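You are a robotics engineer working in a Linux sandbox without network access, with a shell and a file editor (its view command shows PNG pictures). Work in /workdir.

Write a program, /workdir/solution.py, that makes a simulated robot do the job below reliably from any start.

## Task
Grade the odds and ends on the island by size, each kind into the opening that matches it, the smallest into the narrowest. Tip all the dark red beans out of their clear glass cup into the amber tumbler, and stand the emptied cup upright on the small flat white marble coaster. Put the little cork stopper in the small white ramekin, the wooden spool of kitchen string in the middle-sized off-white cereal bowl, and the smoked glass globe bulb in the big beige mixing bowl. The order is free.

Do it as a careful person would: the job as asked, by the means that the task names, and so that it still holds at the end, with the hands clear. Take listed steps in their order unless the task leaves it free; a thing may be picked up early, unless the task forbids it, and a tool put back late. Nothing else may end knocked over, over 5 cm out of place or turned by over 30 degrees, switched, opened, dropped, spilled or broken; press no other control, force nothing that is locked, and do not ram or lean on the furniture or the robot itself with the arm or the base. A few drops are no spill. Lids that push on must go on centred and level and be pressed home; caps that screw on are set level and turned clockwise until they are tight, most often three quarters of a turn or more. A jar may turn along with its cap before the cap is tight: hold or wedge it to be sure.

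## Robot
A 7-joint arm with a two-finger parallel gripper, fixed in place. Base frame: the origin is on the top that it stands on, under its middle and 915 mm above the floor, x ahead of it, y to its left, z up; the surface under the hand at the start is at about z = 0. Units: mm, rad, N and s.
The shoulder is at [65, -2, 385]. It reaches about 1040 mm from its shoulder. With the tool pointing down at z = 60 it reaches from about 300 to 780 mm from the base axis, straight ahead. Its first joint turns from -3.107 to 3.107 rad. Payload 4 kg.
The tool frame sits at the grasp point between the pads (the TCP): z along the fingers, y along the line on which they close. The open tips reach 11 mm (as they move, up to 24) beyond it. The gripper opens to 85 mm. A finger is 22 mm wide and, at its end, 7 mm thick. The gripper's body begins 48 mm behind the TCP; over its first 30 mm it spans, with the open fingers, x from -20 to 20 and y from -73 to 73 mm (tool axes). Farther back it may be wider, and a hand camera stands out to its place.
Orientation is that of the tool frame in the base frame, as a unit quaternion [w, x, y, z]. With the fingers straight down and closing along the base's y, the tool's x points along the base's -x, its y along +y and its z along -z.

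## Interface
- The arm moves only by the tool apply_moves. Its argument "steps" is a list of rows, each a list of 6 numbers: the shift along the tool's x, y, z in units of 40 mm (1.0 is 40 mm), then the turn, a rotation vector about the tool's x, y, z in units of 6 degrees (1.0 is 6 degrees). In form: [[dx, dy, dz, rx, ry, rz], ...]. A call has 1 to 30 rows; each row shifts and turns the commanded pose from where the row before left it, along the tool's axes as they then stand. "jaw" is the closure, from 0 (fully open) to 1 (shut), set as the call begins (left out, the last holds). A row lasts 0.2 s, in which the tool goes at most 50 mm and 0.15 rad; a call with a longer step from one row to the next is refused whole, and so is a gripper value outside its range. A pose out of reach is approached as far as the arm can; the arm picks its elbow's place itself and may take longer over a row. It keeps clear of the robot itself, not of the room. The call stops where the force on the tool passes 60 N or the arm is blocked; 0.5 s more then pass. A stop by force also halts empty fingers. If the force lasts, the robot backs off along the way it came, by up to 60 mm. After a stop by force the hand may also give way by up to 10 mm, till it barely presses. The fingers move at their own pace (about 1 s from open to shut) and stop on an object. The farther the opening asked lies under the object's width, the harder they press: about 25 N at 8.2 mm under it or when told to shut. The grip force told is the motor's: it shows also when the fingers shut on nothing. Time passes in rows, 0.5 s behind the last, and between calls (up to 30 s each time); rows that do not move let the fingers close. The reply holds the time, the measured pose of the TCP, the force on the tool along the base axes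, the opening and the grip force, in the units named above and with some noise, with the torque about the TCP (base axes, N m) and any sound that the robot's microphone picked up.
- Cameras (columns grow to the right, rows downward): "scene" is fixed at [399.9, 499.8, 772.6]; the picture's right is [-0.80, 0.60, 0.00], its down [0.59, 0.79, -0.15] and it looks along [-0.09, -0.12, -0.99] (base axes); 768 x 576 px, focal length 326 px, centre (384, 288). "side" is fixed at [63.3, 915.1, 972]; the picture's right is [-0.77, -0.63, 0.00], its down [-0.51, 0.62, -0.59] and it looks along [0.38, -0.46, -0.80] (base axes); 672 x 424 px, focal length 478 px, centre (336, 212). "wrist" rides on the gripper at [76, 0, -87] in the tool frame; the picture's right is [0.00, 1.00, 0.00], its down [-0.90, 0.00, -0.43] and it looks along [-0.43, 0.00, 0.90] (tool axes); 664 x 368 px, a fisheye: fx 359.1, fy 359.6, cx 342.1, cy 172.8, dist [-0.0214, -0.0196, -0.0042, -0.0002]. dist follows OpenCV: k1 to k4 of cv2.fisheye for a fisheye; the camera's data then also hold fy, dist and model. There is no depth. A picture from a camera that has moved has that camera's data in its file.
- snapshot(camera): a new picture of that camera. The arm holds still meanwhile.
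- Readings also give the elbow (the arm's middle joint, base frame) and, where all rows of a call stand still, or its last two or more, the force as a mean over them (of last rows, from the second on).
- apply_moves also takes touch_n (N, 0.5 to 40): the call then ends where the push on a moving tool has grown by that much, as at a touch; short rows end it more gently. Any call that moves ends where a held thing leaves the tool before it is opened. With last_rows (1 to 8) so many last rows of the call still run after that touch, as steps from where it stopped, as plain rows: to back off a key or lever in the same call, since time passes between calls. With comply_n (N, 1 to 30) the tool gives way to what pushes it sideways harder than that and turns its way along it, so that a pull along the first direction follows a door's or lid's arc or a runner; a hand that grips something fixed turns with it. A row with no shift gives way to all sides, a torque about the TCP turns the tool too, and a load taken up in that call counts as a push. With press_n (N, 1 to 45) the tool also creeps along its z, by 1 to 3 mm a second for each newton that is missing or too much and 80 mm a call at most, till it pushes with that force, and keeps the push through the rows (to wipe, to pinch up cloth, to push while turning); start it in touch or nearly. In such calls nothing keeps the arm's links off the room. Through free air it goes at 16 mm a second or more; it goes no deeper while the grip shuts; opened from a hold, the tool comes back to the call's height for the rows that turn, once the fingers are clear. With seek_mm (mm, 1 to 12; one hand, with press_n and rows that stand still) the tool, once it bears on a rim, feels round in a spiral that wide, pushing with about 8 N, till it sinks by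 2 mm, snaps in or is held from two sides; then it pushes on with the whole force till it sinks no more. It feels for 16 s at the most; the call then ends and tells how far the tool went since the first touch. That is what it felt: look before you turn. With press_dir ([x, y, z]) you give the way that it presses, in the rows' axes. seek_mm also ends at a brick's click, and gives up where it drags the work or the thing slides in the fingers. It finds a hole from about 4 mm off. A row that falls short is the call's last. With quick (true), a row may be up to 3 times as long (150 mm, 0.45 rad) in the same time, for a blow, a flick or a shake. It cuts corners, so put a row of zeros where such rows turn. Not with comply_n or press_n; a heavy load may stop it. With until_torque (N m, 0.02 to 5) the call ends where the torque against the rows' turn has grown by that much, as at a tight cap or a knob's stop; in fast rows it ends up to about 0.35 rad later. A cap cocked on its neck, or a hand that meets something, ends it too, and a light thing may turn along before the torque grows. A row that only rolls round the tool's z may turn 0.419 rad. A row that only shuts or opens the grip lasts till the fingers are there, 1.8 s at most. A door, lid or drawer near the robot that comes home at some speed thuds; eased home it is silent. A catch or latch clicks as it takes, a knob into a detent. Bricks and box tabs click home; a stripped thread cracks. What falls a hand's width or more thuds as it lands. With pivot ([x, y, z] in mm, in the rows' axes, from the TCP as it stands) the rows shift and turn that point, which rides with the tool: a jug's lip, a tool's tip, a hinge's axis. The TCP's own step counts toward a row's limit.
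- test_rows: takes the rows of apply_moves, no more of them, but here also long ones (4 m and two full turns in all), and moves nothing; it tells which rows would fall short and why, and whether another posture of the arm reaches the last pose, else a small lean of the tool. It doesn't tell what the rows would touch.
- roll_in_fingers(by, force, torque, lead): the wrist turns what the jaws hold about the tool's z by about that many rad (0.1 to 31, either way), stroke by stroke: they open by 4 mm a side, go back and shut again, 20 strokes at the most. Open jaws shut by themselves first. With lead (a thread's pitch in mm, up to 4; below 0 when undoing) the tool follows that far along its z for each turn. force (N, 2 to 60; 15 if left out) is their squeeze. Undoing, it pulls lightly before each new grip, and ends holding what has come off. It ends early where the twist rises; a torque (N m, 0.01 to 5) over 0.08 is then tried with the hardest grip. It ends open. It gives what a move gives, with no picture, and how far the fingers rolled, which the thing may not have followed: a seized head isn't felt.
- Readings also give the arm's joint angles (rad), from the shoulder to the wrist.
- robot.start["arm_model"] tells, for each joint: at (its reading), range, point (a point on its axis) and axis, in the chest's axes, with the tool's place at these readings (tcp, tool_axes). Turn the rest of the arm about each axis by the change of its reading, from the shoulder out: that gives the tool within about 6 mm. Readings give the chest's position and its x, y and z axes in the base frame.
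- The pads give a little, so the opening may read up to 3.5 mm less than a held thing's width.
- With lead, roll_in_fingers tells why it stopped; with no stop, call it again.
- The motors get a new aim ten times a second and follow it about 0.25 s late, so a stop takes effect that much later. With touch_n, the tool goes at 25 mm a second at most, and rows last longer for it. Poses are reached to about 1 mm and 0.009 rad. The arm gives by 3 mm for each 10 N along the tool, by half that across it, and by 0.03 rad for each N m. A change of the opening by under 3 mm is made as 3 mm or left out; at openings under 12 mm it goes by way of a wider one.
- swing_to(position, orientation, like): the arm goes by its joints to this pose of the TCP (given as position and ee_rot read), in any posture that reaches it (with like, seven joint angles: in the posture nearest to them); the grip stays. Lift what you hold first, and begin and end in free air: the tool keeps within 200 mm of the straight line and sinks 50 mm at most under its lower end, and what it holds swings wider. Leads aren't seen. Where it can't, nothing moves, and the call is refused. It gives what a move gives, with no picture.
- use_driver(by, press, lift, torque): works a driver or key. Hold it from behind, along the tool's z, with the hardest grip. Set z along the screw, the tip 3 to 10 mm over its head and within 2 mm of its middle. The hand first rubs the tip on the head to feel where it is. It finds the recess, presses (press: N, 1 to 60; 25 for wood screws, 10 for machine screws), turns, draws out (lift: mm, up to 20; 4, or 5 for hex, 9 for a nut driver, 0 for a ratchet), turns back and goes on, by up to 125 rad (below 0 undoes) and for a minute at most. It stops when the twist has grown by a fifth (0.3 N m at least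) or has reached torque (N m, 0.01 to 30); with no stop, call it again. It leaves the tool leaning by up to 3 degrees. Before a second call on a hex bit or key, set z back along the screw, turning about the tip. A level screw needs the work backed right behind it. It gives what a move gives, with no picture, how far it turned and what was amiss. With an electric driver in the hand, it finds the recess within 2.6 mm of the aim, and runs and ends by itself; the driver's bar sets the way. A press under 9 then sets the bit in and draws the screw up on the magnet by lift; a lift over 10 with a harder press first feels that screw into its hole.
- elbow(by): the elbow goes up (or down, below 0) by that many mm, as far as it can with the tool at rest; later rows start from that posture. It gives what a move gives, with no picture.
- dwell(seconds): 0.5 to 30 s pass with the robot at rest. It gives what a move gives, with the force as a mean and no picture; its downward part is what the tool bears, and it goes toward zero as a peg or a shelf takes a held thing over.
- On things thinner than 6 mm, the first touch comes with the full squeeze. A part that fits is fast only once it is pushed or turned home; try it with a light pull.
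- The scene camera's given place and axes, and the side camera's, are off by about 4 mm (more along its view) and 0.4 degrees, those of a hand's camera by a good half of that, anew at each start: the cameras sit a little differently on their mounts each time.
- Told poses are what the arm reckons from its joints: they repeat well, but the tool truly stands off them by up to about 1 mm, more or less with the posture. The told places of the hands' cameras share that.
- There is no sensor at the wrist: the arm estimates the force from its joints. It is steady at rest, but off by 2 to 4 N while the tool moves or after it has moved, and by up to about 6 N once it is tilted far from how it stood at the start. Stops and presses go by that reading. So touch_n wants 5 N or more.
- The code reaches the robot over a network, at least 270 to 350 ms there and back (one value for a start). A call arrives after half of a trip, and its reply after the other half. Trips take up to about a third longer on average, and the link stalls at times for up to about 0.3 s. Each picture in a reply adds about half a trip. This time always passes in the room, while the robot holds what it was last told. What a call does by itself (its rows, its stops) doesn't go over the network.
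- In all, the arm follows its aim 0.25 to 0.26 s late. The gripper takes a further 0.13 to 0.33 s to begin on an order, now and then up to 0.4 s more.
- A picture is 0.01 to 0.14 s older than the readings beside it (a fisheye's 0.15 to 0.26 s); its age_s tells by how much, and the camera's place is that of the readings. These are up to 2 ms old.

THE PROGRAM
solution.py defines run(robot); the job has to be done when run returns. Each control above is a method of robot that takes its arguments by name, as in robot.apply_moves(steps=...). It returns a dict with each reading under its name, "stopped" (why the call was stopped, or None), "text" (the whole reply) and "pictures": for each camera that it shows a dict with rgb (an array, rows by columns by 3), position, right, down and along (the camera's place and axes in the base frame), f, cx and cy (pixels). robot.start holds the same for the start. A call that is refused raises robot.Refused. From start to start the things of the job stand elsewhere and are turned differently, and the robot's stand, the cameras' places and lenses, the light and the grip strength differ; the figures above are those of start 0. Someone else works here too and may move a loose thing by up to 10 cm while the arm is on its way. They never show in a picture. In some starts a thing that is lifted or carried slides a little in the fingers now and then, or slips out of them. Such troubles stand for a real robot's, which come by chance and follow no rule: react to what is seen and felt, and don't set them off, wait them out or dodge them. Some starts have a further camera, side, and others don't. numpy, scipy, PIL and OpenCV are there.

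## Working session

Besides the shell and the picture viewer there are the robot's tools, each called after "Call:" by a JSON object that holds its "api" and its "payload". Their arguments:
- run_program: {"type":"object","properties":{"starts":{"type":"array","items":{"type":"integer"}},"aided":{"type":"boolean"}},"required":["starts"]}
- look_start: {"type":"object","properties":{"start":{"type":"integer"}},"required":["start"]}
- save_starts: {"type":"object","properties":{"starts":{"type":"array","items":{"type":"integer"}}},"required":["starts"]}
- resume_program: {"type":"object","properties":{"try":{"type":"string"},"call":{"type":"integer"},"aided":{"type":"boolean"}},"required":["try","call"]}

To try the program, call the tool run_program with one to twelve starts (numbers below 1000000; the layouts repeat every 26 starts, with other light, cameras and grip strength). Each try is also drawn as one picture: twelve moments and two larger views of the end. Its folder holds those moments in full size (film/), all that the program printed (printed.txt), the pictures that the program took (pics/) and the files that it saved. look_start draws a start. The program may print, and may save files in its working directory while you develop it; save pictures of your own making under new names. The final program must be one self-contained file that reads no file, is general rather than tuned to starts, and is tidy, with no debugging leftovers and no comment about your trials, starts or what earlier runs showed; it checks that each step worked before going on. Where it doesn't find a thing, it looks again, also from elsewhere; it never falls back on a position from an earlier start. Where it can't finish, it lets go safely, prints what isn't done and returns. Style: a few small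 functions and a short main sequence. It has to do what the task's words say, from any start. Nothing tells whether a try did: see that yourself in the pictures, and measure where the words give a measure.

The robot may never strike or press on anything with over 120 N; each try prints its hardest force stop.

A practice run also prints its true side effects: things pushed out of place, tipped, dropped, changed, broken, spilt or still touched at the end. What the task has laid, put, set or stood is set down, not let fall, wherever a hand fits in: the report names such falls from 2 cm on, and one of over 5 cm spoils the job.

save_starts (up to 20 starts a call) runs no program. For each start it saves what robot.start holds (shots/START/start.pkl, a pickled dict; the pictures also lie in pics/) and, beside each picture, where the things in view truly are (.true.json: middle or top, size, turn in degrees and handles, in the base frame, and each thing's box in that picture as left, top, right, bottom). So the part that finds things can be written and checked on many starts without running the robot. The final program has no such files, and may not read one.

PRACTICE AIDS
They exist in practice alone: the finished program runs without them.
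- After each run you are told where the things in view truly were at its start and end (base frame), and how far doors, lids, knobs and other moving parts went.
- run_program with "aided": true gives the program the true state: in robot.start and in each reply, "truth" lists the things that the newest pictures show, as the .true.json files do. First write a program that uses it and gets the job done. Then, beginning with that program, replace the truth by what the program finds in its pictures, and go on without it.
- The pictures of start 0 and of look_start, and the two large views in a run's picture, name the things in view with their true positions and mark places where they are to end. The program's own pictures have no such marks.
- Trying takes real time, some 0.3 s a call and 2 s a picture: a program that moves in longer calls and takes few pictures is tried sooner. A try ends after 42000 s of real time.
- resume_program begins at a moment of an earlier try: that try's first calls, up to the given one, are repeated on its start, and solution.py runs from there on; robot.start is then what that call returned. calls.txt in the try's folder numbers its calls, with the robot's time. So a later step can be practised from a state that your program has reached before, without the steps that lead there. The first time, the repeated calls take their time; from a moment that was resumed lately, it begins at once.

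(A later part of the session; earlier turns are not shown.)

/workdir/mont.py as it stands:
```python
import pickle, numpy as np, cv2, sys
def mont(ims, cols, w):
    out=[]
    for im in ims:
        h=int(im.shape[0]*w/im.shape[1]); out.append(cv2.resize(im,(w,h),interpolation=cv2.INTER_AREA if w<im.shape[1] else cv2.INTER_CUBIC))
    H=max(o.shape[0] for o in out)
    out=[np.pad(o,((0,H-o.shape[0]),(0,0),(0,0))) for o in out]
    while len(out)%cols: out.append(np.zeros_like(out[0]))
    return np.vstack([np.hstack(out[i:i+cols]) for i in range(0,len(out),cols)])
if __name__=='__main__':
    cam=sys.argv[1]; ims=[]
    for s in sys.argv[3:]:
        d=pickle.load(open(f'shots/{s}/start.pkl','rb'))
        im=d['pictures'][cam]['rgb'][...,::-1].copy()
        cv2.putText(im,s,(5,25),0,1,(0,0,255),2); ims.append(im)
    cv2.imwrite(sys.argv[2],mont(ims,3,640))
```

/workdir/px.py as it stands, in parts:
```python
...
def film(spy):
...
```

```bash
cd /workdir && sed -n 420,840p solution.py
```

```text
        self.layers = np.dstack([tones, cv2.erode(clear, np.ones((9, 9)))]).astype(np.float32)

    def moved(self, pose):
        view = copy.copy(self)
        view.pose = pose
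        return view

    def within(self, pose):
        """The view with places given in the axes of a pose."""
        return self.moved(np.linalg.inv(pose) @ self.pose)

    def pixels(self, points):
        lens = self.lens
        x, y, z = np.moveaxis(((points - self.pose[:3, 3]) @ self.pose[:3, :3]).astype(np.float32), -1, 0)
        scale = 1 / np.maximum(z, 1)
        if self.on_hand:
            out = np.hypot(x, y) + 1e-6
            angle = np.minimum(np.arctan2(out, z), 1.3)
            scale = angle * np.polyval(np.float32([*lens["dist"][::-1], 1]), angle * angle) / out
        return np.stack([lens["cx"] + lens["f"] * x * scale, lens["cy"] + lens.get("fy", lens["f"]) * y * scale], -1)

    def sample(self, points):
        """The tones at a sheet of points, and which of them are in sight."""
        layers = cv2.remap(self.layers, self.pixels(points).astype(np.float32), None, cv2.INTER_LINEAR)
        return layers[..., :3], layers[..., 3]


def likeness(tones, colour):
    """How well tones lie within a colour's ranges, from 0 to 1."""
    low, high = np.float32(colour).T
    return np.clip(0.5 + np.minimum(tones - low, high - tones) / np.float32([0.12, 0.04, 0.024]), 0, 1).prod(-1)


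def spread(layer, kernel):
    return cv2.filter2D(layer, -1, kernel, borderType=cv2.BORDER_CONSTANT)


def ring_match(view, places, step, radius, height):
    """How much of a level circle round each place shows as an edge, and how much of it is in sight."""
    x, y, _ = np.moveaxis(grid((0, 0), radius + 2.5 * step, step), -1, 0)
    ring, doubled = np.exp(-((np.hypot(x, y) - radius) / step) ** 2), 2 * np.arctan2(y, x)
    ring /= ring.sum()
    tones, seen = view.sample(places + height * UP)
    gx, gy = (cv2.Sobel(tones * np.float32([1, 1.5, 2]), -1, *order, scale=1 / 8) for order in ((1, 0), (0, 1)))
    seen = cv2.erode(seen, np.ones((3, 3)))
    scale = seen / ((gx * gx + gy * gy).sum(-1) + 0.012 ** 2)
    match = spread((gx * gx - gy * gy).sum(-1) * scale, ring * np.cos(doubled))
    match += spread((2 * gx * gy).sum(-1) * scale, ring * np.sin(doubled))
    if not view.on_hand:
        match = cv2.dilate(match, np.ones((5, 5)))
    return match, spread(seen, ring)


def colour_match(view, places, step, radius, height, colour):
    """How much of a level disc round each place has a colour, and how much of it is in sight."""
    disc = np.float32(apart(grid((0, 0), radius, step), 0 * UP) < radius)
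    tones, seen = view.sample(places + height * UP)
    return [spread(layer, disc / disc.sum()) for layer in (likeness(tones, colour) * seen, seen)]


def evidence(views, kind, places, step):
    """For each place, the share of a thing's top edge and of its colour that the views show there."""
    edge, edge_seen, colour, colour_seen = sum(
        (1 if view.on_hand else 0.4) * np.array([
            *ring_match(view, places, step, kind.radius, kind.height),
            *colour_match(view, places, step, 0.8 * kind.radius, kind.level, kind.colour)])
        for view in views)
    doubt = 0.15 * np.sqrt(len(views))
    return np.maximum(edge, 0) / (edge_seen + doubt), colour / (colour_seen + doubt)


def summit(score, places):
    """The highest score, and the middle of the peak that has it."""
    top = np.unravel_index(score.argmax(), score.shape)
    weight = np.maximum(score - 0.85 * score[top], 1e-9) * (apart(places, places[top]) < 5)
    return float(score[top]), np.tensordot(weight, places, 2) / weight.sum()


def colour_share(views, places, colour):
    """For each place, the share of the views in which it shows a colour."""
    samples = [view.sample(places) for view in views]
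    shown = sum(likeness(tones, colour) * seen for tones, seen in samples)
    return shown / (sum(seen for _, seen in samples) + 0.15 * np.sqrt(len(views)))


def free_for(name, places, taken):
    """At which places a thing can be, given the places of others: clear of them, or one in the other's hollow."""
    free = np.ones(places.shape[:-1], bool)
    for other, place in taken.items():
        small, large = sorted((name, other), key=lambda thing: thing in HOLLOW)
        inside = HOLLOW.get(large, 0) - KINDS[small].radius if small in (BULB, SPOOL, CORK) else 0
        distance = apart(places, place)
        free &= (distance < inside) | (distance > KINDS[name].radius + KINDS[other].radius - 8)
    return free


def search(views, kind, centre, reach, step, taken):
    """How well a thing shows within reach of a centre, and its likeliest place beside the places taken."""
    places = grid(centre, reach + kind.radius + 4 * step, step)
    edge, colour = evidence(views, kind, places, step)
    allowed = free_for(kind.name, places, taken) & (apart(places, centre) < reach)
    return summit(edge * (0.15 + colour) * allowed, places)


def pinpoint(views, kind, near, reach=12):
    """How well a thing's top edge shows close to a place, and exactly where."""
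    step = np.clip(min(np.linalg.norm(view.pose[:3, 3] - near - kind.height * UP) for view in views) / 330, 0.4, 1.3)
    places = grid(near, reach + kind.radius + 4 * step, step)
    edge, seen = sum(np.array(ring_match(view, places, step, kind.radius, kind.height)) for view in views)
    return summit(edge / (seen + 0.15) * (apart(places, near) < reach), places)


def lying_pose(views, name, near, reach, step, taken):
    """How well a thing shows on its side within reach of a pose, and its own pose, with x along its axis."""
    (level, _, patches), places = LYING[name], grid(near[:3, 3], reach + 40, step)
    allowed = free_for(name, places, taken) & (apart(places, near[:3, 3]) < reach)
    shares = {colour: colour_share(views, places + level * UP, colour) for colour in {patch[2] for patch in patches}}
    fits = []
    for axes in near[:3, :3] @ yaw(deg(np.arange(-90, 90, 5 * step))):
        score, offsets = allowed, (grid((0, 0), 38, step) @ axes)[..., :2]
        for middle, half, colour, wanted in patches:
            box = np.clip((half - np.abs(offsets - middle)) / step + 0.5, 0, 1).prod(-1)
            share = spread(shares[colour], box / box.sum())
            score = score * (share if wanted else (1 - share) ** 2)
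        fits.append((*summit(score, places), axes))
    score, place, axes = max(fits, key=lambda fit: fit[0])
    return score, frame(place, axes)


def camera_offset(views, places):
    """The error in the hand camera's mounting that makes its views agree on where the rims are."""
    sightings = []
    for view in views:
        for name in places.keys() - {BULB}:
            score, place = pinpoint([view], KINDS[name], places[name], 15)
            if score > 0.4:
                sightings.append((name, view.pose, place + KINDS[name].height * UP))
    if len(sightings) < 10:
        return np.eye(4)
    names, poses, rims = map(np.array, zip(*sightings))
    rays = np.einsum("nij,ni->nj", poses[:, :3, :3], rims - poses[:, :3, 3])
    same = names[:, None] == names

    def offset(values):
        return frame(values[:3], turn(values[3:], 1 / 500))

    def misses(values):
        cameras = poses @ offset(values)
        lines = np.einsum("nij,nj->ni", cameras[:, :3, :3], rays)
        points = cameras[:, :3, 3] + lines * ((rims - cameras[:, :3, 3]) / lines)[:, 2:]
        return np.r_[(points - same @ points / same.sum(1, keepdims=True)).ravel(), values / 2.5]

    return offset(least_squares(misses, np.zeros(6), loss="soft_l1").x)


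def find_things(views, kinds, centre, reach, taken):
    """The places of those of the things that the views show, standing or on their sides."""
    found = {}
    for kind in kinds:
        score, place = search(views, kind, centre, reach, 3, taken | found)
        if score > kind.least:
            found[kind.name] = place
        elif kind.name in LYING:
            score, pose = lying_pose(views, kind.name, frame(centre), reach, 3, taken | found)
            if score > LYING[kind.name].least:
                found[kind.name] = pose[:3, 3]
    return found


def bulb_outline(view, poses):
    """For poses of the bulb (origin in the globe, cap along -x): the contrast round its globe and
    along its neck, each with the number of its points that are in sight."""
    centre, axis = poses[:, None, :3, 3], poses[:, None, :3, 0]
    ray = unit(centre - view.pose[:3, 3])
    across = unit(np.cross(axis, ray))
    angles, lengths = deg(np.linspace(-125, 125, 36))[:, None], np.tile(np.linspace(-92, -54, 11), 2)[:, None]
    outward = np.cos(angles) * np.cross(ray, across) + np.sin(angles) * across
    sides = np.repeat([1, -1], 11)[:, None] * across
    globe = centre + KINDS[BULB].radius * outward
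    neck = centre + lengths * axis + np.interp(lengths, *zip(*BULB_NECK)) * sides
    sums = []
    for points, normals, tone in ((globe, 2 * outward, (-7, 7, 0)), (neck, 3 * sides, (-1, 10, 0))):
        (inside, seen), (outside, also_seen) = view.sample(points - normals), view.sample(points + normals)
        contrast = np.tanh((inside - outside) @ np.float32(tone))
        sums.append([(contrast * seen * also_seen).sum(1), (seen * also_seen).sum(1)])
    return np.array(sums)


def bulb_pose(views, near, swing):
    """How well the bulb's outline shows close to a pose, turned by up to a swing, and the pose that fits it."""
    for half, step, turns in ((15, 3, np.arange(-swing, swing + 0.01, 0.07)), (4, 1, np.linspace(-0.09, 0.09, 13))):
        places = grid(near[:3, 3], half, step).reshape(-1, 1, 3) + KINDS[BULB].height * UP
        poses = frame(places, yaw(turns) @ near[:3, :3]).reshape(-1, 4, 4)
        sums = sum(bulb_outline(view, poses) for view in views)
        scores = (sums[:, 0] / (sums[:, 1] + 4)).mean(0)
        near = poses[scores.argmax()]
    return scores.max(), near


def resting_bulb(views, near):
    """The pose of the bulb close to a place: down on its cap, unless it clearly lies level on its globe."""
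    (on_cap, tilted), (on_globe, level) = (bulb_pose(views, frame(near, nod(-tilt)), np.pi) for tilt in (BULB_TILT, 0))
    return level if on_globe > on_cap + 0.07 else tilted


def rim_shift(view, cup):
    """How far the rim of the held cup is from where its pose has it, in the cup's axes."""
    fits = []
    for slide in range(-42, 7, 2):
        score, place = pinpoint([view.within(cup @ frame(slide * UP))], KINDS[CUP], 0 * UP)
        fits.append((score - 0.002 * abs(slide), place + slide * UP))
    score, shift = max(fits, key=lambda fit: fit[0])
    return beyond(shift, 2) if score > 0.25 else 0 * UP


def coloured_area(view, pose, radius, colour):
    """The square millimetres of a disc round a pose that show a colour."""
    places = grid((0, 0), radius, 1)
    tones, seen = view.within(pose).sample(places)
    return ((likeness(tones, colour) > 0.5) * seen * (apart(places, 0 * UP) < radius)).sum()


def bare_top(views, places):
    """Which places show the same veins in two views, so that nothing stands on them."""
    veins = []
    for view in views:
        tones, seen = view.sample(places)
        layer = tones[..., 1] - 0.5 * tones[..., 0]
        layer = cv2.GaussianBlur(layer, (0, 0), 1) - cv2.GaussianBlur(layer, (0, 0), 4)
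        veins.append(cv2.erode(seen, np.ones((9, 9))) * layer / np.sqrt(cv2.blur(layer * layer, (9, 9)) + 0.004 ** 2))
    return np.any([cv2.blur(a * b, (15, 15)) > 0.55 for a, b in itertools.combinations(veins, 2)], 0)


def tall_clutter(views, centre, taken):
    """Tubes round what else stands on the top: wooden things are knife-block high, dark ones may be walls."""
    places = grid(centre, 680, 2.5)
    unknown = ~bare_top([view for view in views if view.on_hand], places) & (apart(places, 0 * UP) > 200)
    for name, place in taken.items():
        unknown &= apart(places, place) > KINDS[name].radius + 10
    tubes = []
    for colour, top, nearest in ((WOOD, 190, 0), (DARK, 450, 450)):
        share = colour_share(views, places + 110 * UP, colour)
        solid = np.uint8(unknown & (share > 0.55) & (apart(places, 0 * UP) > nearest))
        solid = cv2.dilate(cv2.erode(solid, np.ones((15, 15))), np.ones((21, 21)))
        tubes += [(x, y, 0, 24, top) for x, y, _ in places[::12, ::12][solid[::12, ::12] > 0]]
    return tubes


# ---------------------------------------------------------------- the scene

# From where the island is looked over: bearing from the middle of the things, radius, height, pitch, twist.
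OUTLOOKS = [(turn_by, 450, 370, deg(70), 0) for turn_by in (-0.6, -0.2, 0.2, 0.6)]
OUTLOOKS += [(0.4, 580, 340, deg(70), -1.4)]
OUTLOOKS += [(turn_by, 650, 330, deg(50), 0) for turn_by in (0.45, 0.15, -0.15, -0.45)]
OUTLOOKS += [(-0.4, 580, 340, deg(70), 1.4)]


class Scene:
    """Where the things stand, as they were last seen."""

    def __init__(self, arm):
        self.arm, self.mount = arm, np.eye(4)
        self.poses, self.clutter = {}, []
        self.filled, self.lying, self.poured = set(), set(), False
        self.doubted = set()  # missed by a close look
        self.unmoved = set()  # missed by a close look, but then found in the same place from elsewhere

    def kind(self, name):
        return EMPTY_CUP if name == CUP and self.poured else KINDS[name]

    def place(self, name):
        return self.poses[name][:3, 3] * (1, 1, 0)

    def places(self, *skip):
        return {name: self.place(name) for name in self.poses if name not in skip}

    def support(self, place):
        """The bowl or the coaster under a place, if there is one."""
        known = [name for name in FLOOR if name in self.poses]
        return next((name for name in known if apart(place, self.place(name)) < KINDS[name].radius), None)

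    def obstacles(self, *skip):
        tubes = list(self.clutter)
        for name in self.poses.keys() - set(skip):
            kind, (x, y, z) = KINDS[name], self.poses[name][:3, 3]
            if name == BULB:
                tubes += [(x, y, 0, 46, 90), (*carried(self.poses[name], np.array([(-72, 0, 0)]))[0, :2], 0, 26, 45)]
            elif name in self.filled:
                tubes.append((x, y, 0, kind.radius + 1, kind.height + 8))
            else:
                tubes.append((x, y, HOLLOW.get(name, 0), kind.radius + 1, z + kind.height + 1))
        return tubes

    def look(self, load=()):
        """A view from the hand, without the fingers and the balls of a load."""
        fingers = [(x, y, z, 1.35 * radius + 2) for x, y, z, radius in hand_balls(self.arm.opening) if z > -85]
        hiding = np.array([*fingers, *load])
        hiding[:, :3] = carried(self.arm.pose, hiding[:, :3])
        view = View(self.arm.robot.snapshot(camera="wrist")["pictures"]["wrist"], hiding)
        return view.moved(view.pose @ self.mount)

    def fixed_views(self):
        robot = self.arm.robot
        cameras = [camera for camera in robot.start["pictures"] if camera != "wrist"]
        return [View(robot.snapshot(camera=camera)["pictures"][camera]) for camera in cameras]

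    def middle_bearing(self, views):
        """The bearing of the middle of the things, from a rough search if they are not known yet."""
        places = self.places().values()
        if len(places) < 5:
            ahead = self.arm.foot + 600 * heading(self.arm.bearing(self.arm.pose[:3, 3]))
            places = [search(views, kind, ahead, 750, 5, {})[1] for kind in KINDS.values() if kind.name != CORK]
        return np.median([self.arm.bearing(place) for place in places])

    def tour(self, bearing, farther):
        """Views of the island from each outlook that the empty hand gets to."""
        views = []
        for turn_by, radius, height, pitch, twist in OUTLOOKS:
            place = self.arm.foot + (radius + farther) * heading(bearing + turn_by) + height * UP
            pose = frame(place, aim(bearing + turn_by, pitch) @ yaw(twist))
            if not views:
                self.arm.rise(300)
                self.arm.swing(pose, self.arm.posture(pose))
            with contextlib.suppress(Setback):
                self.arm.travel(pose, hand_balls(85), self.obstacles())
                views.append(self.look())
        self.arm.lift_elbow()
        return views

    def calibrated(self, views, places):
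        """Work out how the hand camera sits on its mount, and correct its views by that."""
        offset = camera_offset(views, places)
        self.mount = self.mount @ offset
        return [view.moved(view.pose @ offset) for view in views]

    def survey(self, names, needed):
        """Look the island over for the named things, and again from elsewhere while a needed one is missing."""
        kinds, fixed, moving = [self.kind(name) for name in names], self.fixed_views(), []
        bearing = self.middle_bearing(fixed + [self.look()])
        for shift, farther in ((0, 0), (0.35, 40), (-0.35, -60)):
            moving += self.tour(bearing + shift, farther)
            fixed += self.fixed_views()
            where = self.arm.foot + 620 * heading(bearing + shift), 620 + 400 * abs(shift), self.places(*names)
            moving = self.calibrated(moving, find_things(moving + fixed, kinds, *where))
            found = find_things(moving + fixed, kinds, *where)
            if found.keys() >= needed:
                break
        for name, place in found.items():
            self.settle(name, moving, place)
        self.clutter = tall_clutter(moving + fixed, self.arm.foot + 560 * heading(bearing), self.places())
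        for name in needed - found.keys():
            self.poses.pop(name, None)

    def fit(self, name, views, near):
        """How well a thing shows close to a pose, and its exact pose."""
        floor, place = frame(near[2, 3] * UP), near[:3, 3] * (1, 1, 0)
        if name == BULB:
            return bulb_pose(views, near, 0)
        views = [view.within(floor) for view in views]
        if name in self.lying:
            score, pose = lying_pose(views, name, frame(place, near[:3, :3]), 16, 1, {})
            return score, floor @ pose
        score, place = pinpoint(views, KINDS[name], place, 14)
        return score, floor @ frame(place)

    def settle(self, name, views, near):
        """Note a thing's exact pose from views that show it near a place."""
        floor = frame(FLOOR.get(self.support(near), 0) * (name in PLACE_FOR) * UP)
        self.lying.discard(name)
        if name in LYING and search(views, KINDS[name], near, 15, 3, {})[0] < 0.8 * KINDS[name].least:
            self.lying.add(name)
        pose = resting_bulb(views, near) if name == BULB else self.fit(name, views, floor @ frame(near))[1]
        if name not in self.poses or np.abs(pose - self.poses[name]).max() > 6:
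            self.unmoved.discard(name)
        elif name in self.doubted:
            self.unmoved.add(name)
        self.doubted.discard(name)
        self.poses[name] = pose

    def look_round(self, name, balls, load=()):
        """Find one thing again from three sides above its last place, wider apart to see past a load."""
        near, views = self.place(name), []
        pitch = deg(np.interp(apart(near, self.arm.foot), (450, 950), (75, 40)))
        above = frame(near + 80 * UP, aim(self.arm.bearing(near), pitch))
        self.arm.lift_elbow()
        for aside in (-220, 0, 220) if len(load) else (-150, 0, 150):
            with contextlib.suppress(Setback):
                self.arm.travel(above @ frame((55, aside, -190)), balls, self.obstacles())
                views.append(self.look(load))
        found = find_things(views + self.fixed_views(), [self.kind(name)], near, 160, self.places(name))
        if not views or not found:
            raise Setback(f"the {name} is not to be seen")
        self.settle(name, views, found[name])

    def confirm(self, name, views, slack=0):
        """Make sure that a thing is still in its place, and correct that place by what is more than the slack."""
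        near = self.poses[name]
        score, pose = self.fit(name, views, near)
        if name == BULB:
            there = score > 0.47
        elif name in self.lying:
            there = score > LYING[name].least
        else:
            views = [view.within(frame(near[2, 3] * UP)) for view in views]
            kind, others = self.kind(name), self.places(name, CUP, COASTER)
            here, around = (search(views, kind, pose[:3, 3], reach, 2, others)[0] for reach in (10, 115))
            there = score > np.interp(here / (around + 1e-9), (0.5, 0.8, 1), (0.55, 0.34, 0.2))
        if there and apart(pose[:3, 3], near[:3, 3]) < 13:
            shift = beyond((pose - near)[:3, 3], slack)
            self.poses[name] = frame(near[:3, 3] + shift, pose[:3, :3]) if shift.any() else near
        else:
            self.doubt(name)

    def doubt(self, name):
        if name not in self.unmoved:
            self.doubted.add(name)
            raise Setback(f"the {name} is not where it was")

    def watch_glasses(self, view, beside):
        """Make sure that neither tall glass shows in a new place beside a thing that the hand is going to."""
        for name in ({TUMBLER} if self.poured else {CUP, TUMBLER}) & self.poses.keys() - {beside}:
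```

```bash
cd /workdir && sed -n 840,1243p solution.py
```

```text
        for name in ({TUMBLER} if self.poured else {CUP, TUMBLER}) & self.poses.keys() - {beside}:
            kind = KINDS[name]
            score, place = search([view], kind, self.place(name), 110, 3, self.places(name))
            shows = score > 0.7 * kind.least and coloured_area(view, frame(place + 20 * UP), 20, kind.colour) > 150
            if shows and apart(place, self.place(name)) > 25 and apart(place, self.place(beside)) < 170:
                self.doubt(name)


# ---------------------------------------------------------------- plans

SLANTS = deg(np.arange(-90, 91, 10))
ROOM_ENOUGH = 0  # the score under which the cup is rather set down and taken with another grip
# Ways to hold the cup: pitch, height, how far short of its axis, and cost.
CUP_GRIPS = ((15, 45, 2, 1), (20, 45, 2, 0.5), (25, 48, 2, 0), (30, 48, 2, 0), (35, 55, 2, 1), (40, 65, 5, 2),
             (35, 88, 5, 4), (42, 86, 6, 4), (50, 81, 7, 5))
# The lip over which the beans run: its bearings on the cup to choose from, how far it stays short of
# the tumbler's middle, and for some tilts its height over the tumbler's rim.
LIP_SIDES = deg([-90, -78, -65, -52, -42, 42, 52, 65, 78, 90])
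LIP_SHORT = 12
LIP_HEIGHTS = ((45, 50), (72, 20), (90, 4), (113, -3))


def load_balls(name, grip):
    """Balls in the tool frame that cover a held thing."""
    around = heading(np.arange(8) * np.pi / 4)
    if name == BULB:
        points = np.r_[36 * around, [(0, 0, -36), (0, 0, 36), (-60, 0, 0), (-88, 0, 0)]]
    else:
        radius, height = KINDS[name].radius, KINDS[name].height
        points = np.concatenate([(radius - 8) * around + z * UP for z in (8, height / 2, height - 8)])
    return np.c_[carried(np.linalg.inv(grip), points), np.full(len(points), 9)]


def bulb_grips():
    """The globe is wider than the jaws: hold it by its shoulder, or else pinch it short of its widest part."""
    ways = []
    for lean, tip in itertools.product((-6, 2, 10, 18), range(-20, 21, 4)):
        grip = frame((-40, 0, 0), roll(deg(tip)) @ aim(0, deg(90 + lean)))
        lying = frame(KINDS[BULB].height * UP, nod(-BULB_TILT)) @ grip
        corners = carried(lying, np.array([(x, y, 0) for x in (-11, 11) for y in (-47, 47)]))
        depth = min((corners[:, 2].min() - 3) / -lying[2, 2], 13)
        if depth > 4:
            ways.append((backed(grip, 18 - depth), (13 - depth) / 2 + abs(lean - 2) / 8))
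    for lean, tip, twist in itertools.product(range(-20, 71, 15), range(-45, 46, 15), (0, np.pi)):
        grip = frame(axes=roll(deg(tip)) @ aim(0, deg(90 + lean)) @ yaw(twist))
        ways.append((backed(grip, 22 + lean / 15), 14 + ((lean - 15) ** 2 + tip ** 2) / 250))
    return ways


def grips(name, lying):
    """Ways to hold a thing: the tool's pose in the thing's axes, and what that way costs."""
    if name == BULB:
        return bulb_grips()
    if name == CUP:
        return [(frame((-short, 0, height), aim(0, deg(pitch))), cost) for pitch, height, short, cost in CUP_GRIPS]
    height, back = (23, 11) if name == CORK else (40, 0)
    return [(backed(frame((height - 5 * lying) * UP, aim(0, deg(pitch))), back), abs(pitch - 75) / 10)
            for pitch in range(50 if lying else 40, 91, 10)]


def pick_options(arm, scene, name, grip):
    """The poses in which a thing can be taken with a grip, and their scores."""
    if name == BULB:
        turns, costs = [0.0], 0
    elif name in scene.lying:
        turns = deg(np.add.outer((0, 90, 180, 270), (-15, 0, 15)).ravel())
        costs = 3 * abs(np.sin(turns)) + 6 * abs(np.sin(2 * turns))
    else:
        turns, costs = arm.bearing(scene.place(name)) + SLANTS, 2 * abs(SLANTS)
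    goals = scene.poses[name] @ frame(axes=yaw(turns)) @ grip
    paths = np.stack([*(backed(goals, by) for by in (150, 100, 50, 0)), raised(goals, 60), raised(goals, 120)], 1)
    hand, obstacles = hand_balls(JAWS[name].wide), scene.obstacles(name, COASTER)
    return goals, arm.merit(paths, hand, obstacles, strain_cost=2 * (name == CUP)) - costs


def rest_options(arm, scene, name, grip, from_here=False):
    """The poses in which a held thing can come to rest in its place, where the tool starts for each, and scores."""
    target = PLACE_FOR[name]
    floor, bearing = scene.place(target) + FLOOR[target] * UP, arm.bearing(scene.place(target))
    if name == BULB:
        slants, tilts = (values.ravel() for values in np.meshgrid(deg(np.arange(-150, 151, 15)), (18, 12, 6)))
        level = roll(-np.arctan2(grip[1, 2], -grip[2, 2]))
        rests = frame(floor, yaw(bearing + slants)) @ frame((28, 0, KINDS[BULB].height), nod(-deg(tilts)) @ level)
        costs = abs(slants) + (18 - tilts) / 3
    else:
        rests, costs = frame(floor, yaw(bearing + SLANTS)), 2 * abs(SLANTS)
    goals = rests @ grip
    paths = np.stack([raised(goals, 120), raised(goals, 60), goals, backed(goals, 50), backed(goals, 110)], 1)
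    hand, obstacles = hand_balls(JAWS[name].release), scene.obstacles(name, COASTER)
    return rests, paths[:, 0], arm.merit(paths, hand, obstacles, from_here, strain_cost=2 * (name == CUP)) - costs


def pour_path(tumbler, grip, way, tilts, jiggle=0.0):
    """Tool poses that tilt the cup with its lip in the tumbler's mouth, jiggling it along its axis.

    The way is the lip's bearing on the cup, and the bearing in which the beans run out.
    """
    side, toward = way
    heights = KINDS[TUMBLER].height + np.interp(tilts, *zip(*LIP_HEIGHTS))
    lips = frame(tumbler - LIP_SHORT * heading(toward) + np.outer(heights, UP), yaw(toward) @ nod(deg(tilts)))
    depths = KINDS[CUP].height + jiggle * (-1) ** np.arange(len(tilts))
    return lips @ frame((-KINDS[CUP].radius, 0, 0) - np.outer(depths, UP), yaw(-side)) @ grip


def pour_options(arm, scene, grip, from_here=False):
    """The ways in which the cup can be tipped over the tumbler, where the tool starts for each, and scores."""
    tumbler = scene.place(TUMBLER)
    sides, slants = (values.ravel() for values in np.meshgrid(LIP_SIDES, SLANTS))
    ways = np.c_[sides, arm.bearing(tumbler) + slants + sides]
    paths = np.array([pour_path(tumbler, grip, way, [45, 58, 72, 72, 82, 92, 103, 114, 125]) for way in ways])
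    paths[:, :3] = raised(paths[:, :3], 50)
    cup = load_balls(CUP, grip)
    room = gaps(carried(paths, cup[:, :3]), cup[:, 3], scene.obstacles(CUP, TUMBLER)).min(-1)
    scores = np.minimum(arm.merit(paths, hand_balls(75), scene.obstacles(CUP), from_here, strain_cost=9), room)
    swivel = max(grip[2, 3] - 45, 0) ** 2 / 50 * (0.3 + np.cos(sides))  # held high, the cup may turn in the fingers
    return ways, paths[:, 0], scores - 1.5 * abs(slants) - 2 * abs(abs(sides) - deg(80)) - swivel


def plan_pick(arm, scene, name, pouring, may_regrip):
    """The grip that suits the whole of a thing's journey best, or else a part of it, and where to take it."""
    ways, costs = zip(*grips(name, name in scene.lying))
    goals, scores = map(np.array, zip(*(pick_options(arm, scene, name, grip) for grip in ways)))
    picks, rests = scores.max(1), [rest_options(arm, scene, name, grip)[2].max() for grip in ways]
    journeys = [(picks, rests)]
    if pouring:
        pours = [pour_options(arm, scene, grip)[2].max() for grip in ways]
        journeys = [(picks, pours, rests)] + [(picks, pours), (picks, rests)] * may_regrip
    stages = max(journeys, key=lambda journey: min(np.min(journey, 0).max(), ROOM_ENOUGH) + 2 * len(journey))
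    worth = np.min(stages, 0) + 0.3 * np.mean(stages, 0) - costs
    best = worth.argmax()
    if worth[best] < -20:
        raise Setback(f"there is no room to handle the {name}")
    return ways[best], goals[best, scores[best].argmax()]


# ---------------------------------------------------------------- the job

class Job:
    """The steps of the job, and what they have come to so far."""

    def __init__(self, robot):
        self.arm = Arm(robot)
        self.scene = Scene(self.arm)
        self.held, self.grip, self.origin, self.slid = None, None, None, 0
        self.left = list(PLACE_FOR)
        self.may_regrip, self.in_doubt = True, True

    def note_held(self, name):
        self.held, self.arm.laden = name, name == CUP and not self.scene.poured

    def held_pose(self):
        return self.arm.pose @ np.linalg.inv(self.grip)

    def load(self):
        return load_balls(self.held, self.grip)

    def balls(self):
        return np.r_[hand_balls(self.arm.opening), self.load()]

    def carry(self, goal):
        self.arm.travel(goal, self.balls(), self.scene.obstacles())
        self.check_hold()

    def check_hold(self):
        if not JAWS[self.held].least < self.arm.opening < JAWS[self.held].most:
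            raise Setback(f"the {self.held} is not in the fingers")

    def follow_rim(self, view):
        """Note how far the cup has slid in the fingers."""
        shift = rim_shift(view, self.held_pose())
        self.grip, self.slid = frame(-shift) @ self.grip, self.slid - shift[2]

    def check_grip(self, view):
        self.follow_rim(view)
        if self.slid > MOST_SLIDE:
            raise Setback("the cup has slid too far in the fingers to be tipped")

    def find(self, name):
        """Look for what the next steps with a thing need, unless it is known."""
        scene, pouring = self.scene, name == CUP and not self.scene.poured
        if self.held:
            for target in scene.doubted & {PLACE_FOR[name], TUMBLER, CUP} - {name}:
                scene.look_round(target, self.balls(), self.load())
            return
        needed = {name, PLACE_FOR[name], *[TUMBLER] * pouring}
        if self.in_doubt or needed - scene.poses.keys():
            sought = needed if scene.poured and name == CUP else KINDS.keys() - (PLACE_FOR.keys() - self.left)
            scene.survey([other for other in KINDS if other in sought], needed)
        for missing in needed - scene.poses.keys():
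            raise Setback(f"the {missing} is not to be seen")
        if name == BULB:
            scene.look_round(BULB, hand_balls(85))

    def pick(self, name):
        arm, scene = self.arm, self.scene
        grip, goal = plan_pick(arm, scene, name, name == CUP and not self.scene.poured, self.may_regrip)
        hold = np.linalg.inv(scene.poses[name]) @ goal
        arm.reach(backed(goal, 150), scene.obstacles())
        scene.confirm(name, [scene.look()])
        arm.glide(backed(scene.poses[name] @ hold, 65), 30, jaw=closure(JAWS[name].wide))
        view = scene.look()
        scene.confirm(name, [view], slack=15 * (name == BULB))
        scene.watch_glasses(view, name)
        arm.glide(scene.poses[name] @ hold, 12, touch_n=12)
        arm.jaws(0)
        if not JAWS[name].least < arm.opening < JAWS[name].most:
            arm.jaws(JAWS[name].wide)
            raise Setback(f"the fingers did not close on the {name}")
        self.note_held(name)
        self.grip, self.origin, self.slid = grip, arm.pose @ np.linalg.inv(grip), 0
        del scene.poses[name]
        arm.rise(arm.pose[2, 3] + 130, 10 if name == CUP else 20)
        self.check_hold()

    def carry_to_best(self, options):
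        """Go to the start of the best path, and choose anew if the arm arrives in a posture that spoils it."""
        self.arm.lift_elbow()
        chosen = None
        for _ in range(3):
            choices, starts, scores = options(from_here=True)
            if chosen is not None and scores[chosen] > min(scores.max() - 4, 8):
                break
            chosen = scores.argmax()
            self.carry(starts[chosen])
        return choices[chosen]

    def pour(self):
        arm, scene = self.arm, self.scene
        self.check_grip(scene.look())
        way = self.carry_to_best(functools.partial(pour_options, arm, scene, self.grip))

        def path(tilts, jiggle=0.0):
            return pour_path(scene.place(TUMBLER), self.grip, way, tilts, jiggle)

        def take_aim():
            view = scene.look()
            self.check_grip(view)
            scene.confirm(TUMBLER, [view], slack=3)

        try:
            arm.glide(raised(path([54, 63, 72]), 50), 12, 0.05)
            take_aim()
            arm.glide(path([72]), 8, touch_n=8)
            arm.glide(path(np.arange(73, 87)), 3)
            take_aim()
            arm.glide(path(np.r_[86.5:95:0.25, 95:114:0.1], jiggle=2.5), 8)
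            arm.glide(path(np.arange(114, 126)), 3)
            arm.robot.dwell(seconds=1.5)
            self.check_hold()
            self.scene.poured = True
        finally:
            tilt = np.degrees(np.arccos(self.held_pose()[2, 2]))
            back = path(np.linspace(max(tilt, 45), 45, 7))
            arm.send([raised(pose, by) for pose, by in zip(back[1:], (5, 15, 30, 50, 50, 50))], 15, 0.08)
        arm.laden = False

    def set_down(self, goal):
        """Lower the held thing until it touches."""
        arm, name = self.arm, self.held
        for _ in range(3):
            height = arm.pose[2, 3]
            touched = arm.send(raised(goal, -28), 2, touch_n=5)
            if not touched or arm.pose[2, 3] < goal[2, 3] + 12 or height - arm.pose[2, 3] < 4:
                break
        self.check_hold()
        if not touched:
            raise Setback(f"the {name} found nothing to stand on")

    def let_go(self):
        self.arm.jaws(max(JAWS[self.held].release, self.arm.opening + 8))
        self.note_held(None)
        self.scene.unmoved.clear()
        self.arm.send([backed(self.arm.pose, 50), backed(self.arm.pose, 120)], 20)

    def carry_over_place(self, name):
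        """Bring the held thing over its place; the pose in which it is to rest, in the axes of that place."""
        options = functools.partial(rest_options, self.arm, self.scene, name, self.grip)
        _, starts, scores = options()
        if options(from_here=True)[2].max() < min(scores.max() - 6, 6):
            self.arm.untwist(starts[scores.argmax()])
        return np.linalg.inv(self.scene.poses[PLACE_FOR[name]]) @ self.carry_to_best(options)

    def put(self, name):
        arm, scene, target = self.arm, self.scene, PLACE_FOR[name]
        rest = self.carry_over_place(name)
        scene.confirm(target, scene.fixed_views() if name == BULB else [scene.look()], slack=15 * (name == BULB))
        if arm.send(raised(scene.poses[target] @ rest @ self.grip, 40), 20, touch_n=10):
            scene.doubted.add(target)
            raise Setback(f"the way down to the {target} was cut short")
        if name != BULB:
            view = scene.look()
            scene.confirm(target, [view])
            scene.watch_glasses(view, target)
        if name == CUP:
            self.follow_rim(view)
            if self.scene.poured:
                self.check_empty(view)
        goal = scene.poses[target] @ rest @ self.grip
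        arm.glide(raised(goal, 30), 10)
        self.set_down(goal)
        self.let_go()

    def check_empty(self, view):
        if coloured_area(view, self.held_pose() @ frame(6 * UP), 35, BEANS) > 10:
            self.scene.poured = False
            raise Setback("there are still beans in the cup")

    def check_placed(self, name):
        scene, target = self.scene, PLACE_FOR[name]
        view, kind, floor = scene.look(), KINDS[name], frame(scene.place(target) + FLOOR[target] * UP)
        if name == CUP:
            score, place = pinpoint([view.within(floor)], kind, 0 * UP, 35)
            if score < 0.2:
                raise Setback("the cup does not stand on the coaster")
            scene.poses[CUP] = floor @ frame(place)
            if np.linalg.norm(place) > 14:
                raise Setback("the cup stands over the coaster's edge")
        else:
            colour = FLANGE if name == SPOOL else kind.colour
            if coloured_area(view, raised(floor, kind.level), HOLLOW[target], colour) < 0.25 * kind.radius ** 2:
                raise Setback(f"the {name} is not in the {target}")

    def draw_clear(self):
        """After a setback, take the hand up out of the way, and open it if it is empty."""
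        arm = self.arm
        if self.held:
            arm.jaws(0)
            if arm.opening < JAWS[self.held].least:
                self.note_held(None)
        if not self.held and arm.pose[2, 3] < 150:
            arm.send(backed(arm.pose, 90), 20)
        with contextlib.suppress(Setback):
            arm.rise(230, 10)
        if not self.held:
            arm.jaws(85)

    def put_back(self):
        """Set the held thing down where it came from."""
        arm, goal = self.arm, self.origin @ self.grip
        with contextlib.suppress(Setback):
            self.carry(raised(goal, 120))
        with contextlib.suppress(Setback):
            self.set_down(raised(arm.pose, goal[2, 3] - arm.pose[2, 3]))
        self.scene.poses[self.held] = frame((*self.held_pose()[:2, 3], self.origin[2, 3]))
        self.let_go()

    def needs_regrip(self, options):
        return self.may_regrip and options[2].max() < ROOM_ENOUGH - 3

    def empty_cup(self):
        """Pour the beans out; take the cup anew if it has slid, or before or after where there is little room."""
        if self.slid > MOST_SLIDE:
            self.put_back()
            self.pick(CUP)
        if self.needs_regrip(pour_options(self.arm, self.scene, self.grip)):
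            self.put(CUP)
            self.may_regrip = False
            self.check_placed(CUP)
            self.pick(CUP)
        self.pour()
        if self.needs_regrip(rest_options(self.arm, self.scene, CUP, self.grip)):
            self.put_back()
            self.may_regrip = False
            self.pick(CUP)

    def take_to_place(self, name):
        """One try with a thing, from wherever the last one ended."""
        self.find(name)
        self.in_doubt = False
        if not self.held:
            if name != CUP and self.scene.support(self.scene.place(name)) == PLACE_FOR[name]:
                return
            self.pick(name)
        if name == CUP and not self.scene.poured:
            self.empty_cup()
        self.put(name)
        self.check_placed(name)

    def see_to(self, name):
        """Take one thing to its place, with a fresh look and a new try after each setback."""
        for _ in range(TRIES):
            try:
                self.take_to_place(name)
                self.scene.filled.add(PLACE_FOR[name])
                self.left.remove(name)
                return
            except Setback as setback:
                print(f"{name}: {setback}")
                self.in_doubt = True
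                self.draw_clear()
        if self.held:
            self.put_back()


def run(robot):
    job = Job(robot)
    for name in 2 * list(PLACE_FOR):
        if name in job.left:
            job.see_to(name)
    job.draw_clear()
    if not job.scene.poured:
        print(f"not done: the beans are not all in the {TUMBLER}")
    for name in job.left:
        print(f"not done: the {name} is not in its place ({PLACE_FOR[name]})")
```

View /workdir/runs/037_start1020/film.png

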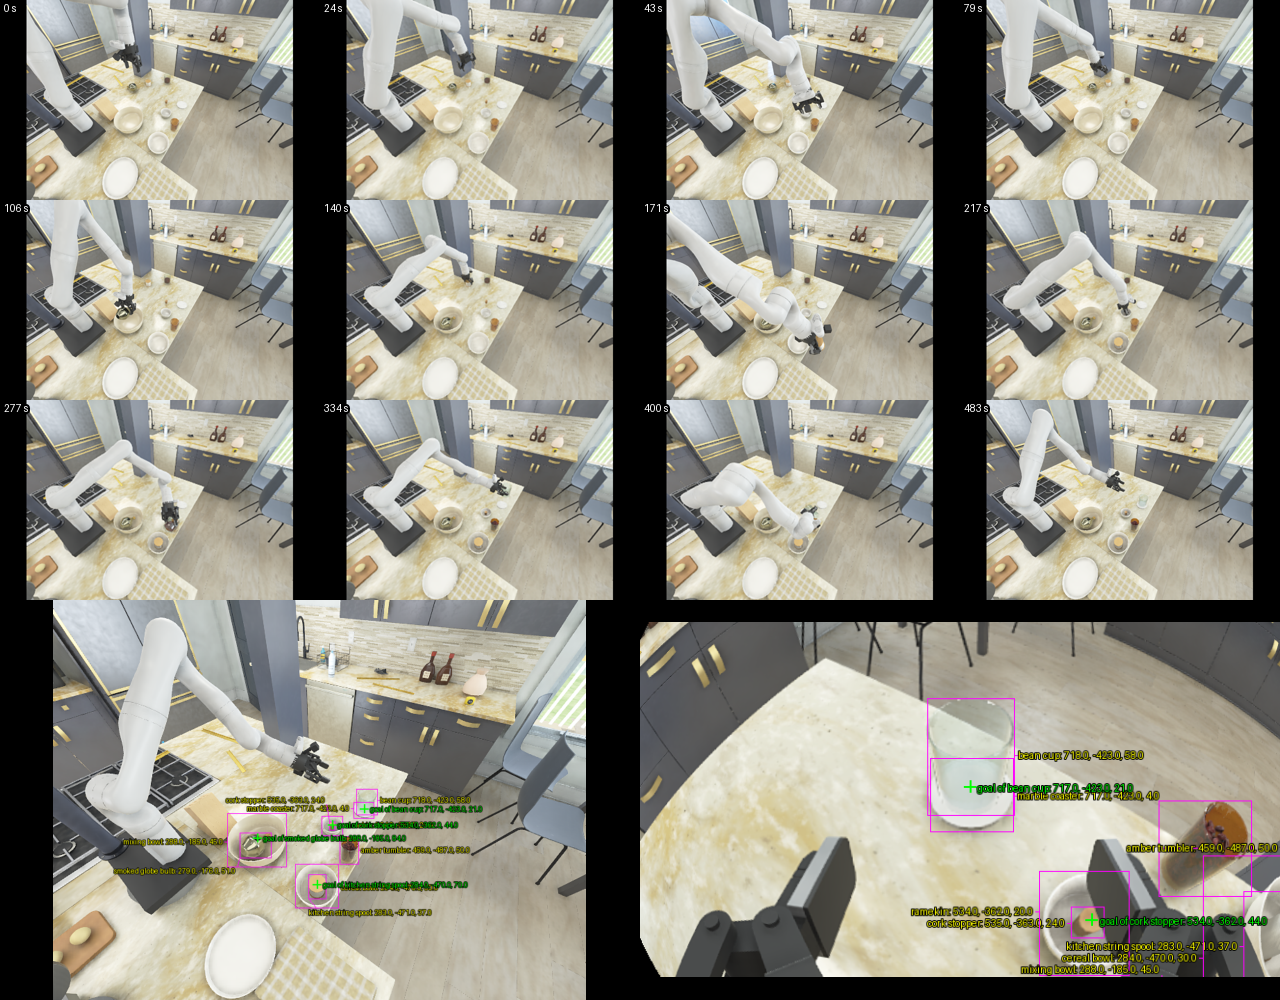

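```bash
cd /workdir && cat > ends.py <<'EOF'
import sys, glob, cv2, numpy as np
from mont import mont
batch=sys.argv[1]
ds=sorted(glob.glob(f'runs/{batch}_start*'))
W=[];S=[]
for d in ds:
    im=cv2.imread(d+'/film.png')
    w=im[-400:,640:].copy(); s=im[-400:,:640].copy()
    for x in (w,s): cv2.putText(x,d.split('start')[1],(5,50),0,1,(0,0,255),2)
    W.append(w); S.append(s)
for k in range(0,len(W),6):
    cv2.imwrite(f'v/end_w{k//6}.png',mont(W[k:k+6],2,640))
L=[]
for d in ds:
    p=sorted(glob.glob(d+'/pics/*wrist.png'))[-1]
    im=cv2.imread(p); cv2.putText(im,d.split('start')[1],(5,50),0,1,(0,0,255),2); L.append(im)
cv2.imwrite('v/end_last.png',mont(L,3,560))
EOF
python ends.py 037; ls v/end*; for d in runs/037_start*; do echo $d; cat $d/printed.txt; done
```

```text
v/end_last.png
v/end_w0.png
v/end_w1.png
runs/037_start1014
runs/037_start1015
runs/037_start1016
spool: the spool is not where it was
runs/037_start1017
runs/037_start1018
spool: the amber tumbler is not where it was
runs/037_start1019
spool: the spool is not where it was
runs/037_start1020
spool: the amber tumbler is not where it was
bean cup: the coaster is not where it was
bean cup: there are still beans in the cup
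runs/037_start1021
runs/037_start1022
runs/037_start1023
spool: a move was cut short (stopped in row 7: the held thing left the tool; the commanded pose is now the measured one)
runs/037_start1024
runs/037_start1025
spool: the spool is not where it was
spool: the amber tumbler is not where it was
spool: a move was cut short (stopped in row 6: the held thing left the tool; the commanded pose is now the measured one)
```

View /workdir/v/end_last.png

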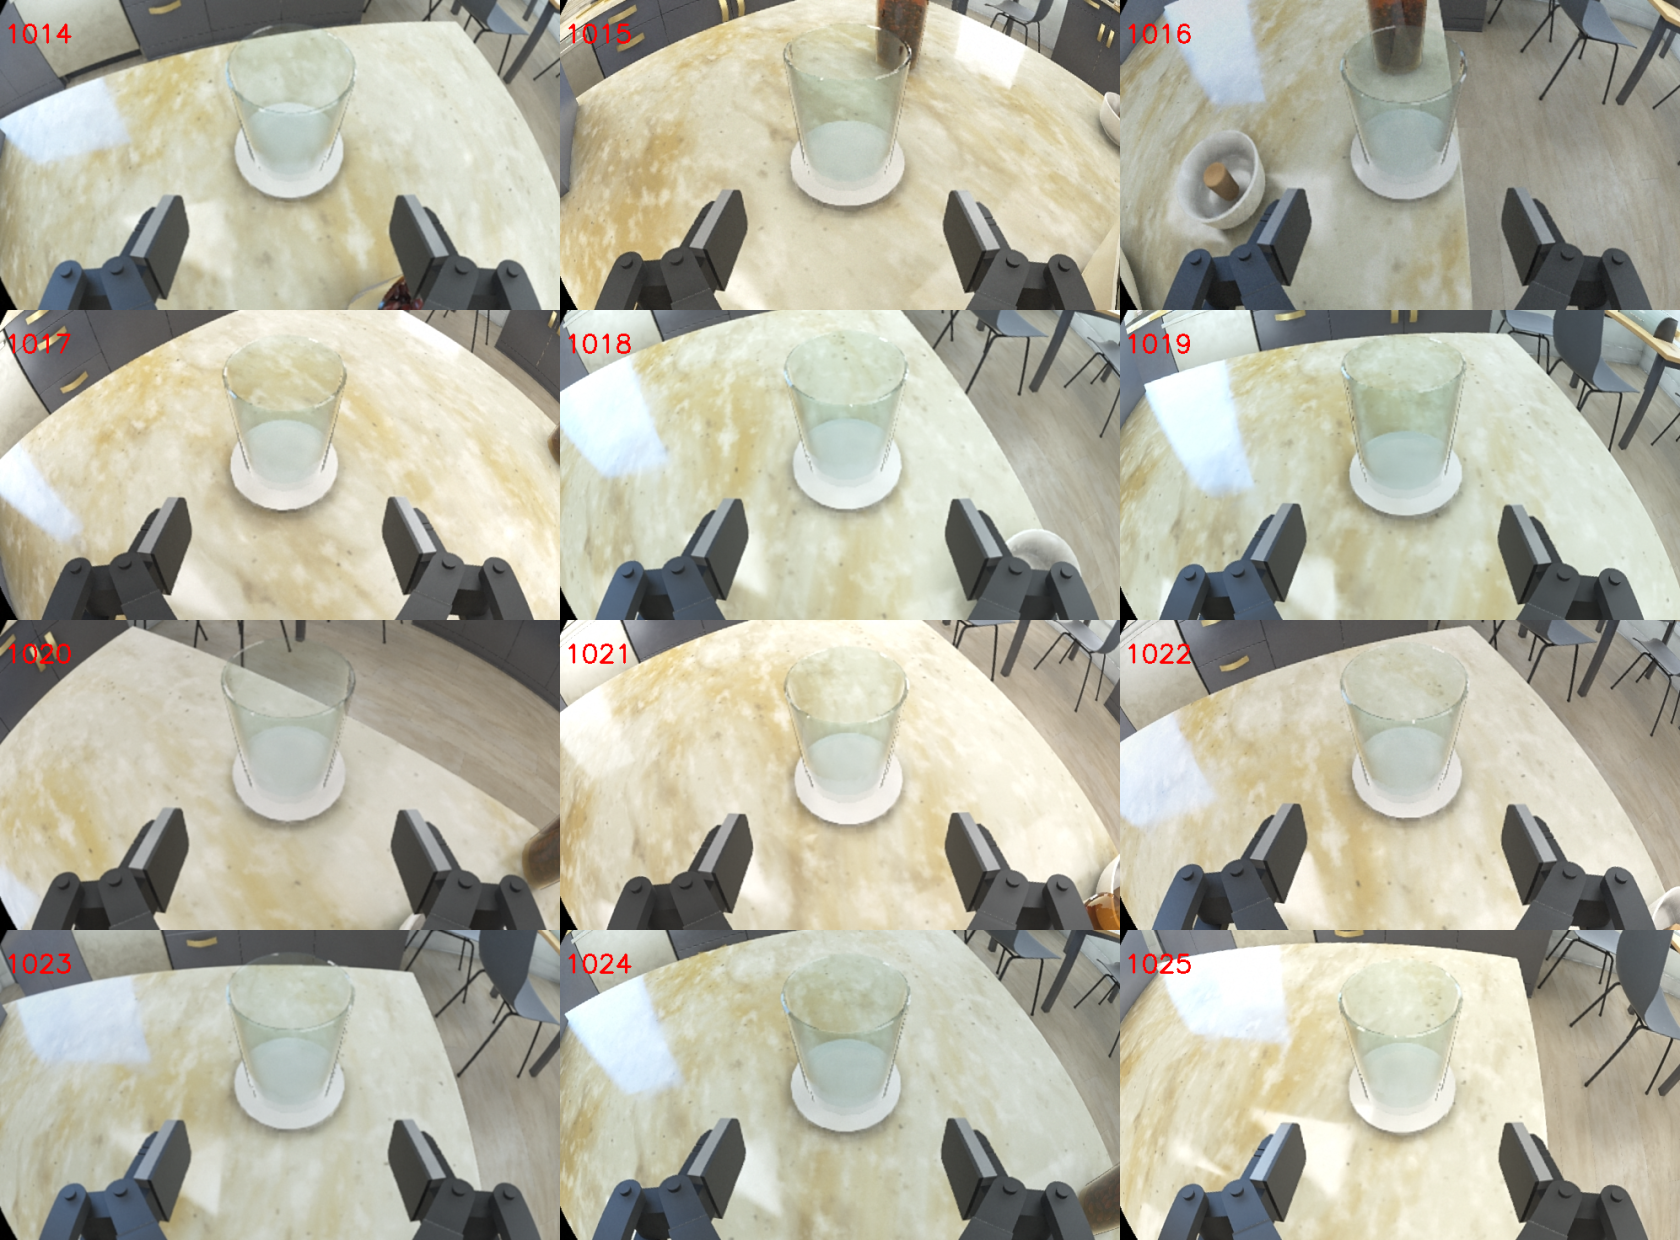

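```bash
cd /workdir && cat >> ends.py <<'EOF'
L=[]
for d in ds:
    p=sorted(glob.glob(d+'/film/11_*.png'))[-1]
    im=cv2.imread(p); h,w=im.shape[:2]
    im=im[int(h*.28):int(h*.86),int(w*.25):int(w*.80)].copy()
    cv2.putText(im,d.split('start')[1],(5,25),0,0.7,(0,0,255),2); L.append(im)
cv2.imwrite('v/end_scene.png',mont(L,4,480))
EOF
python ends.py 037
```

```text
(no output)
```

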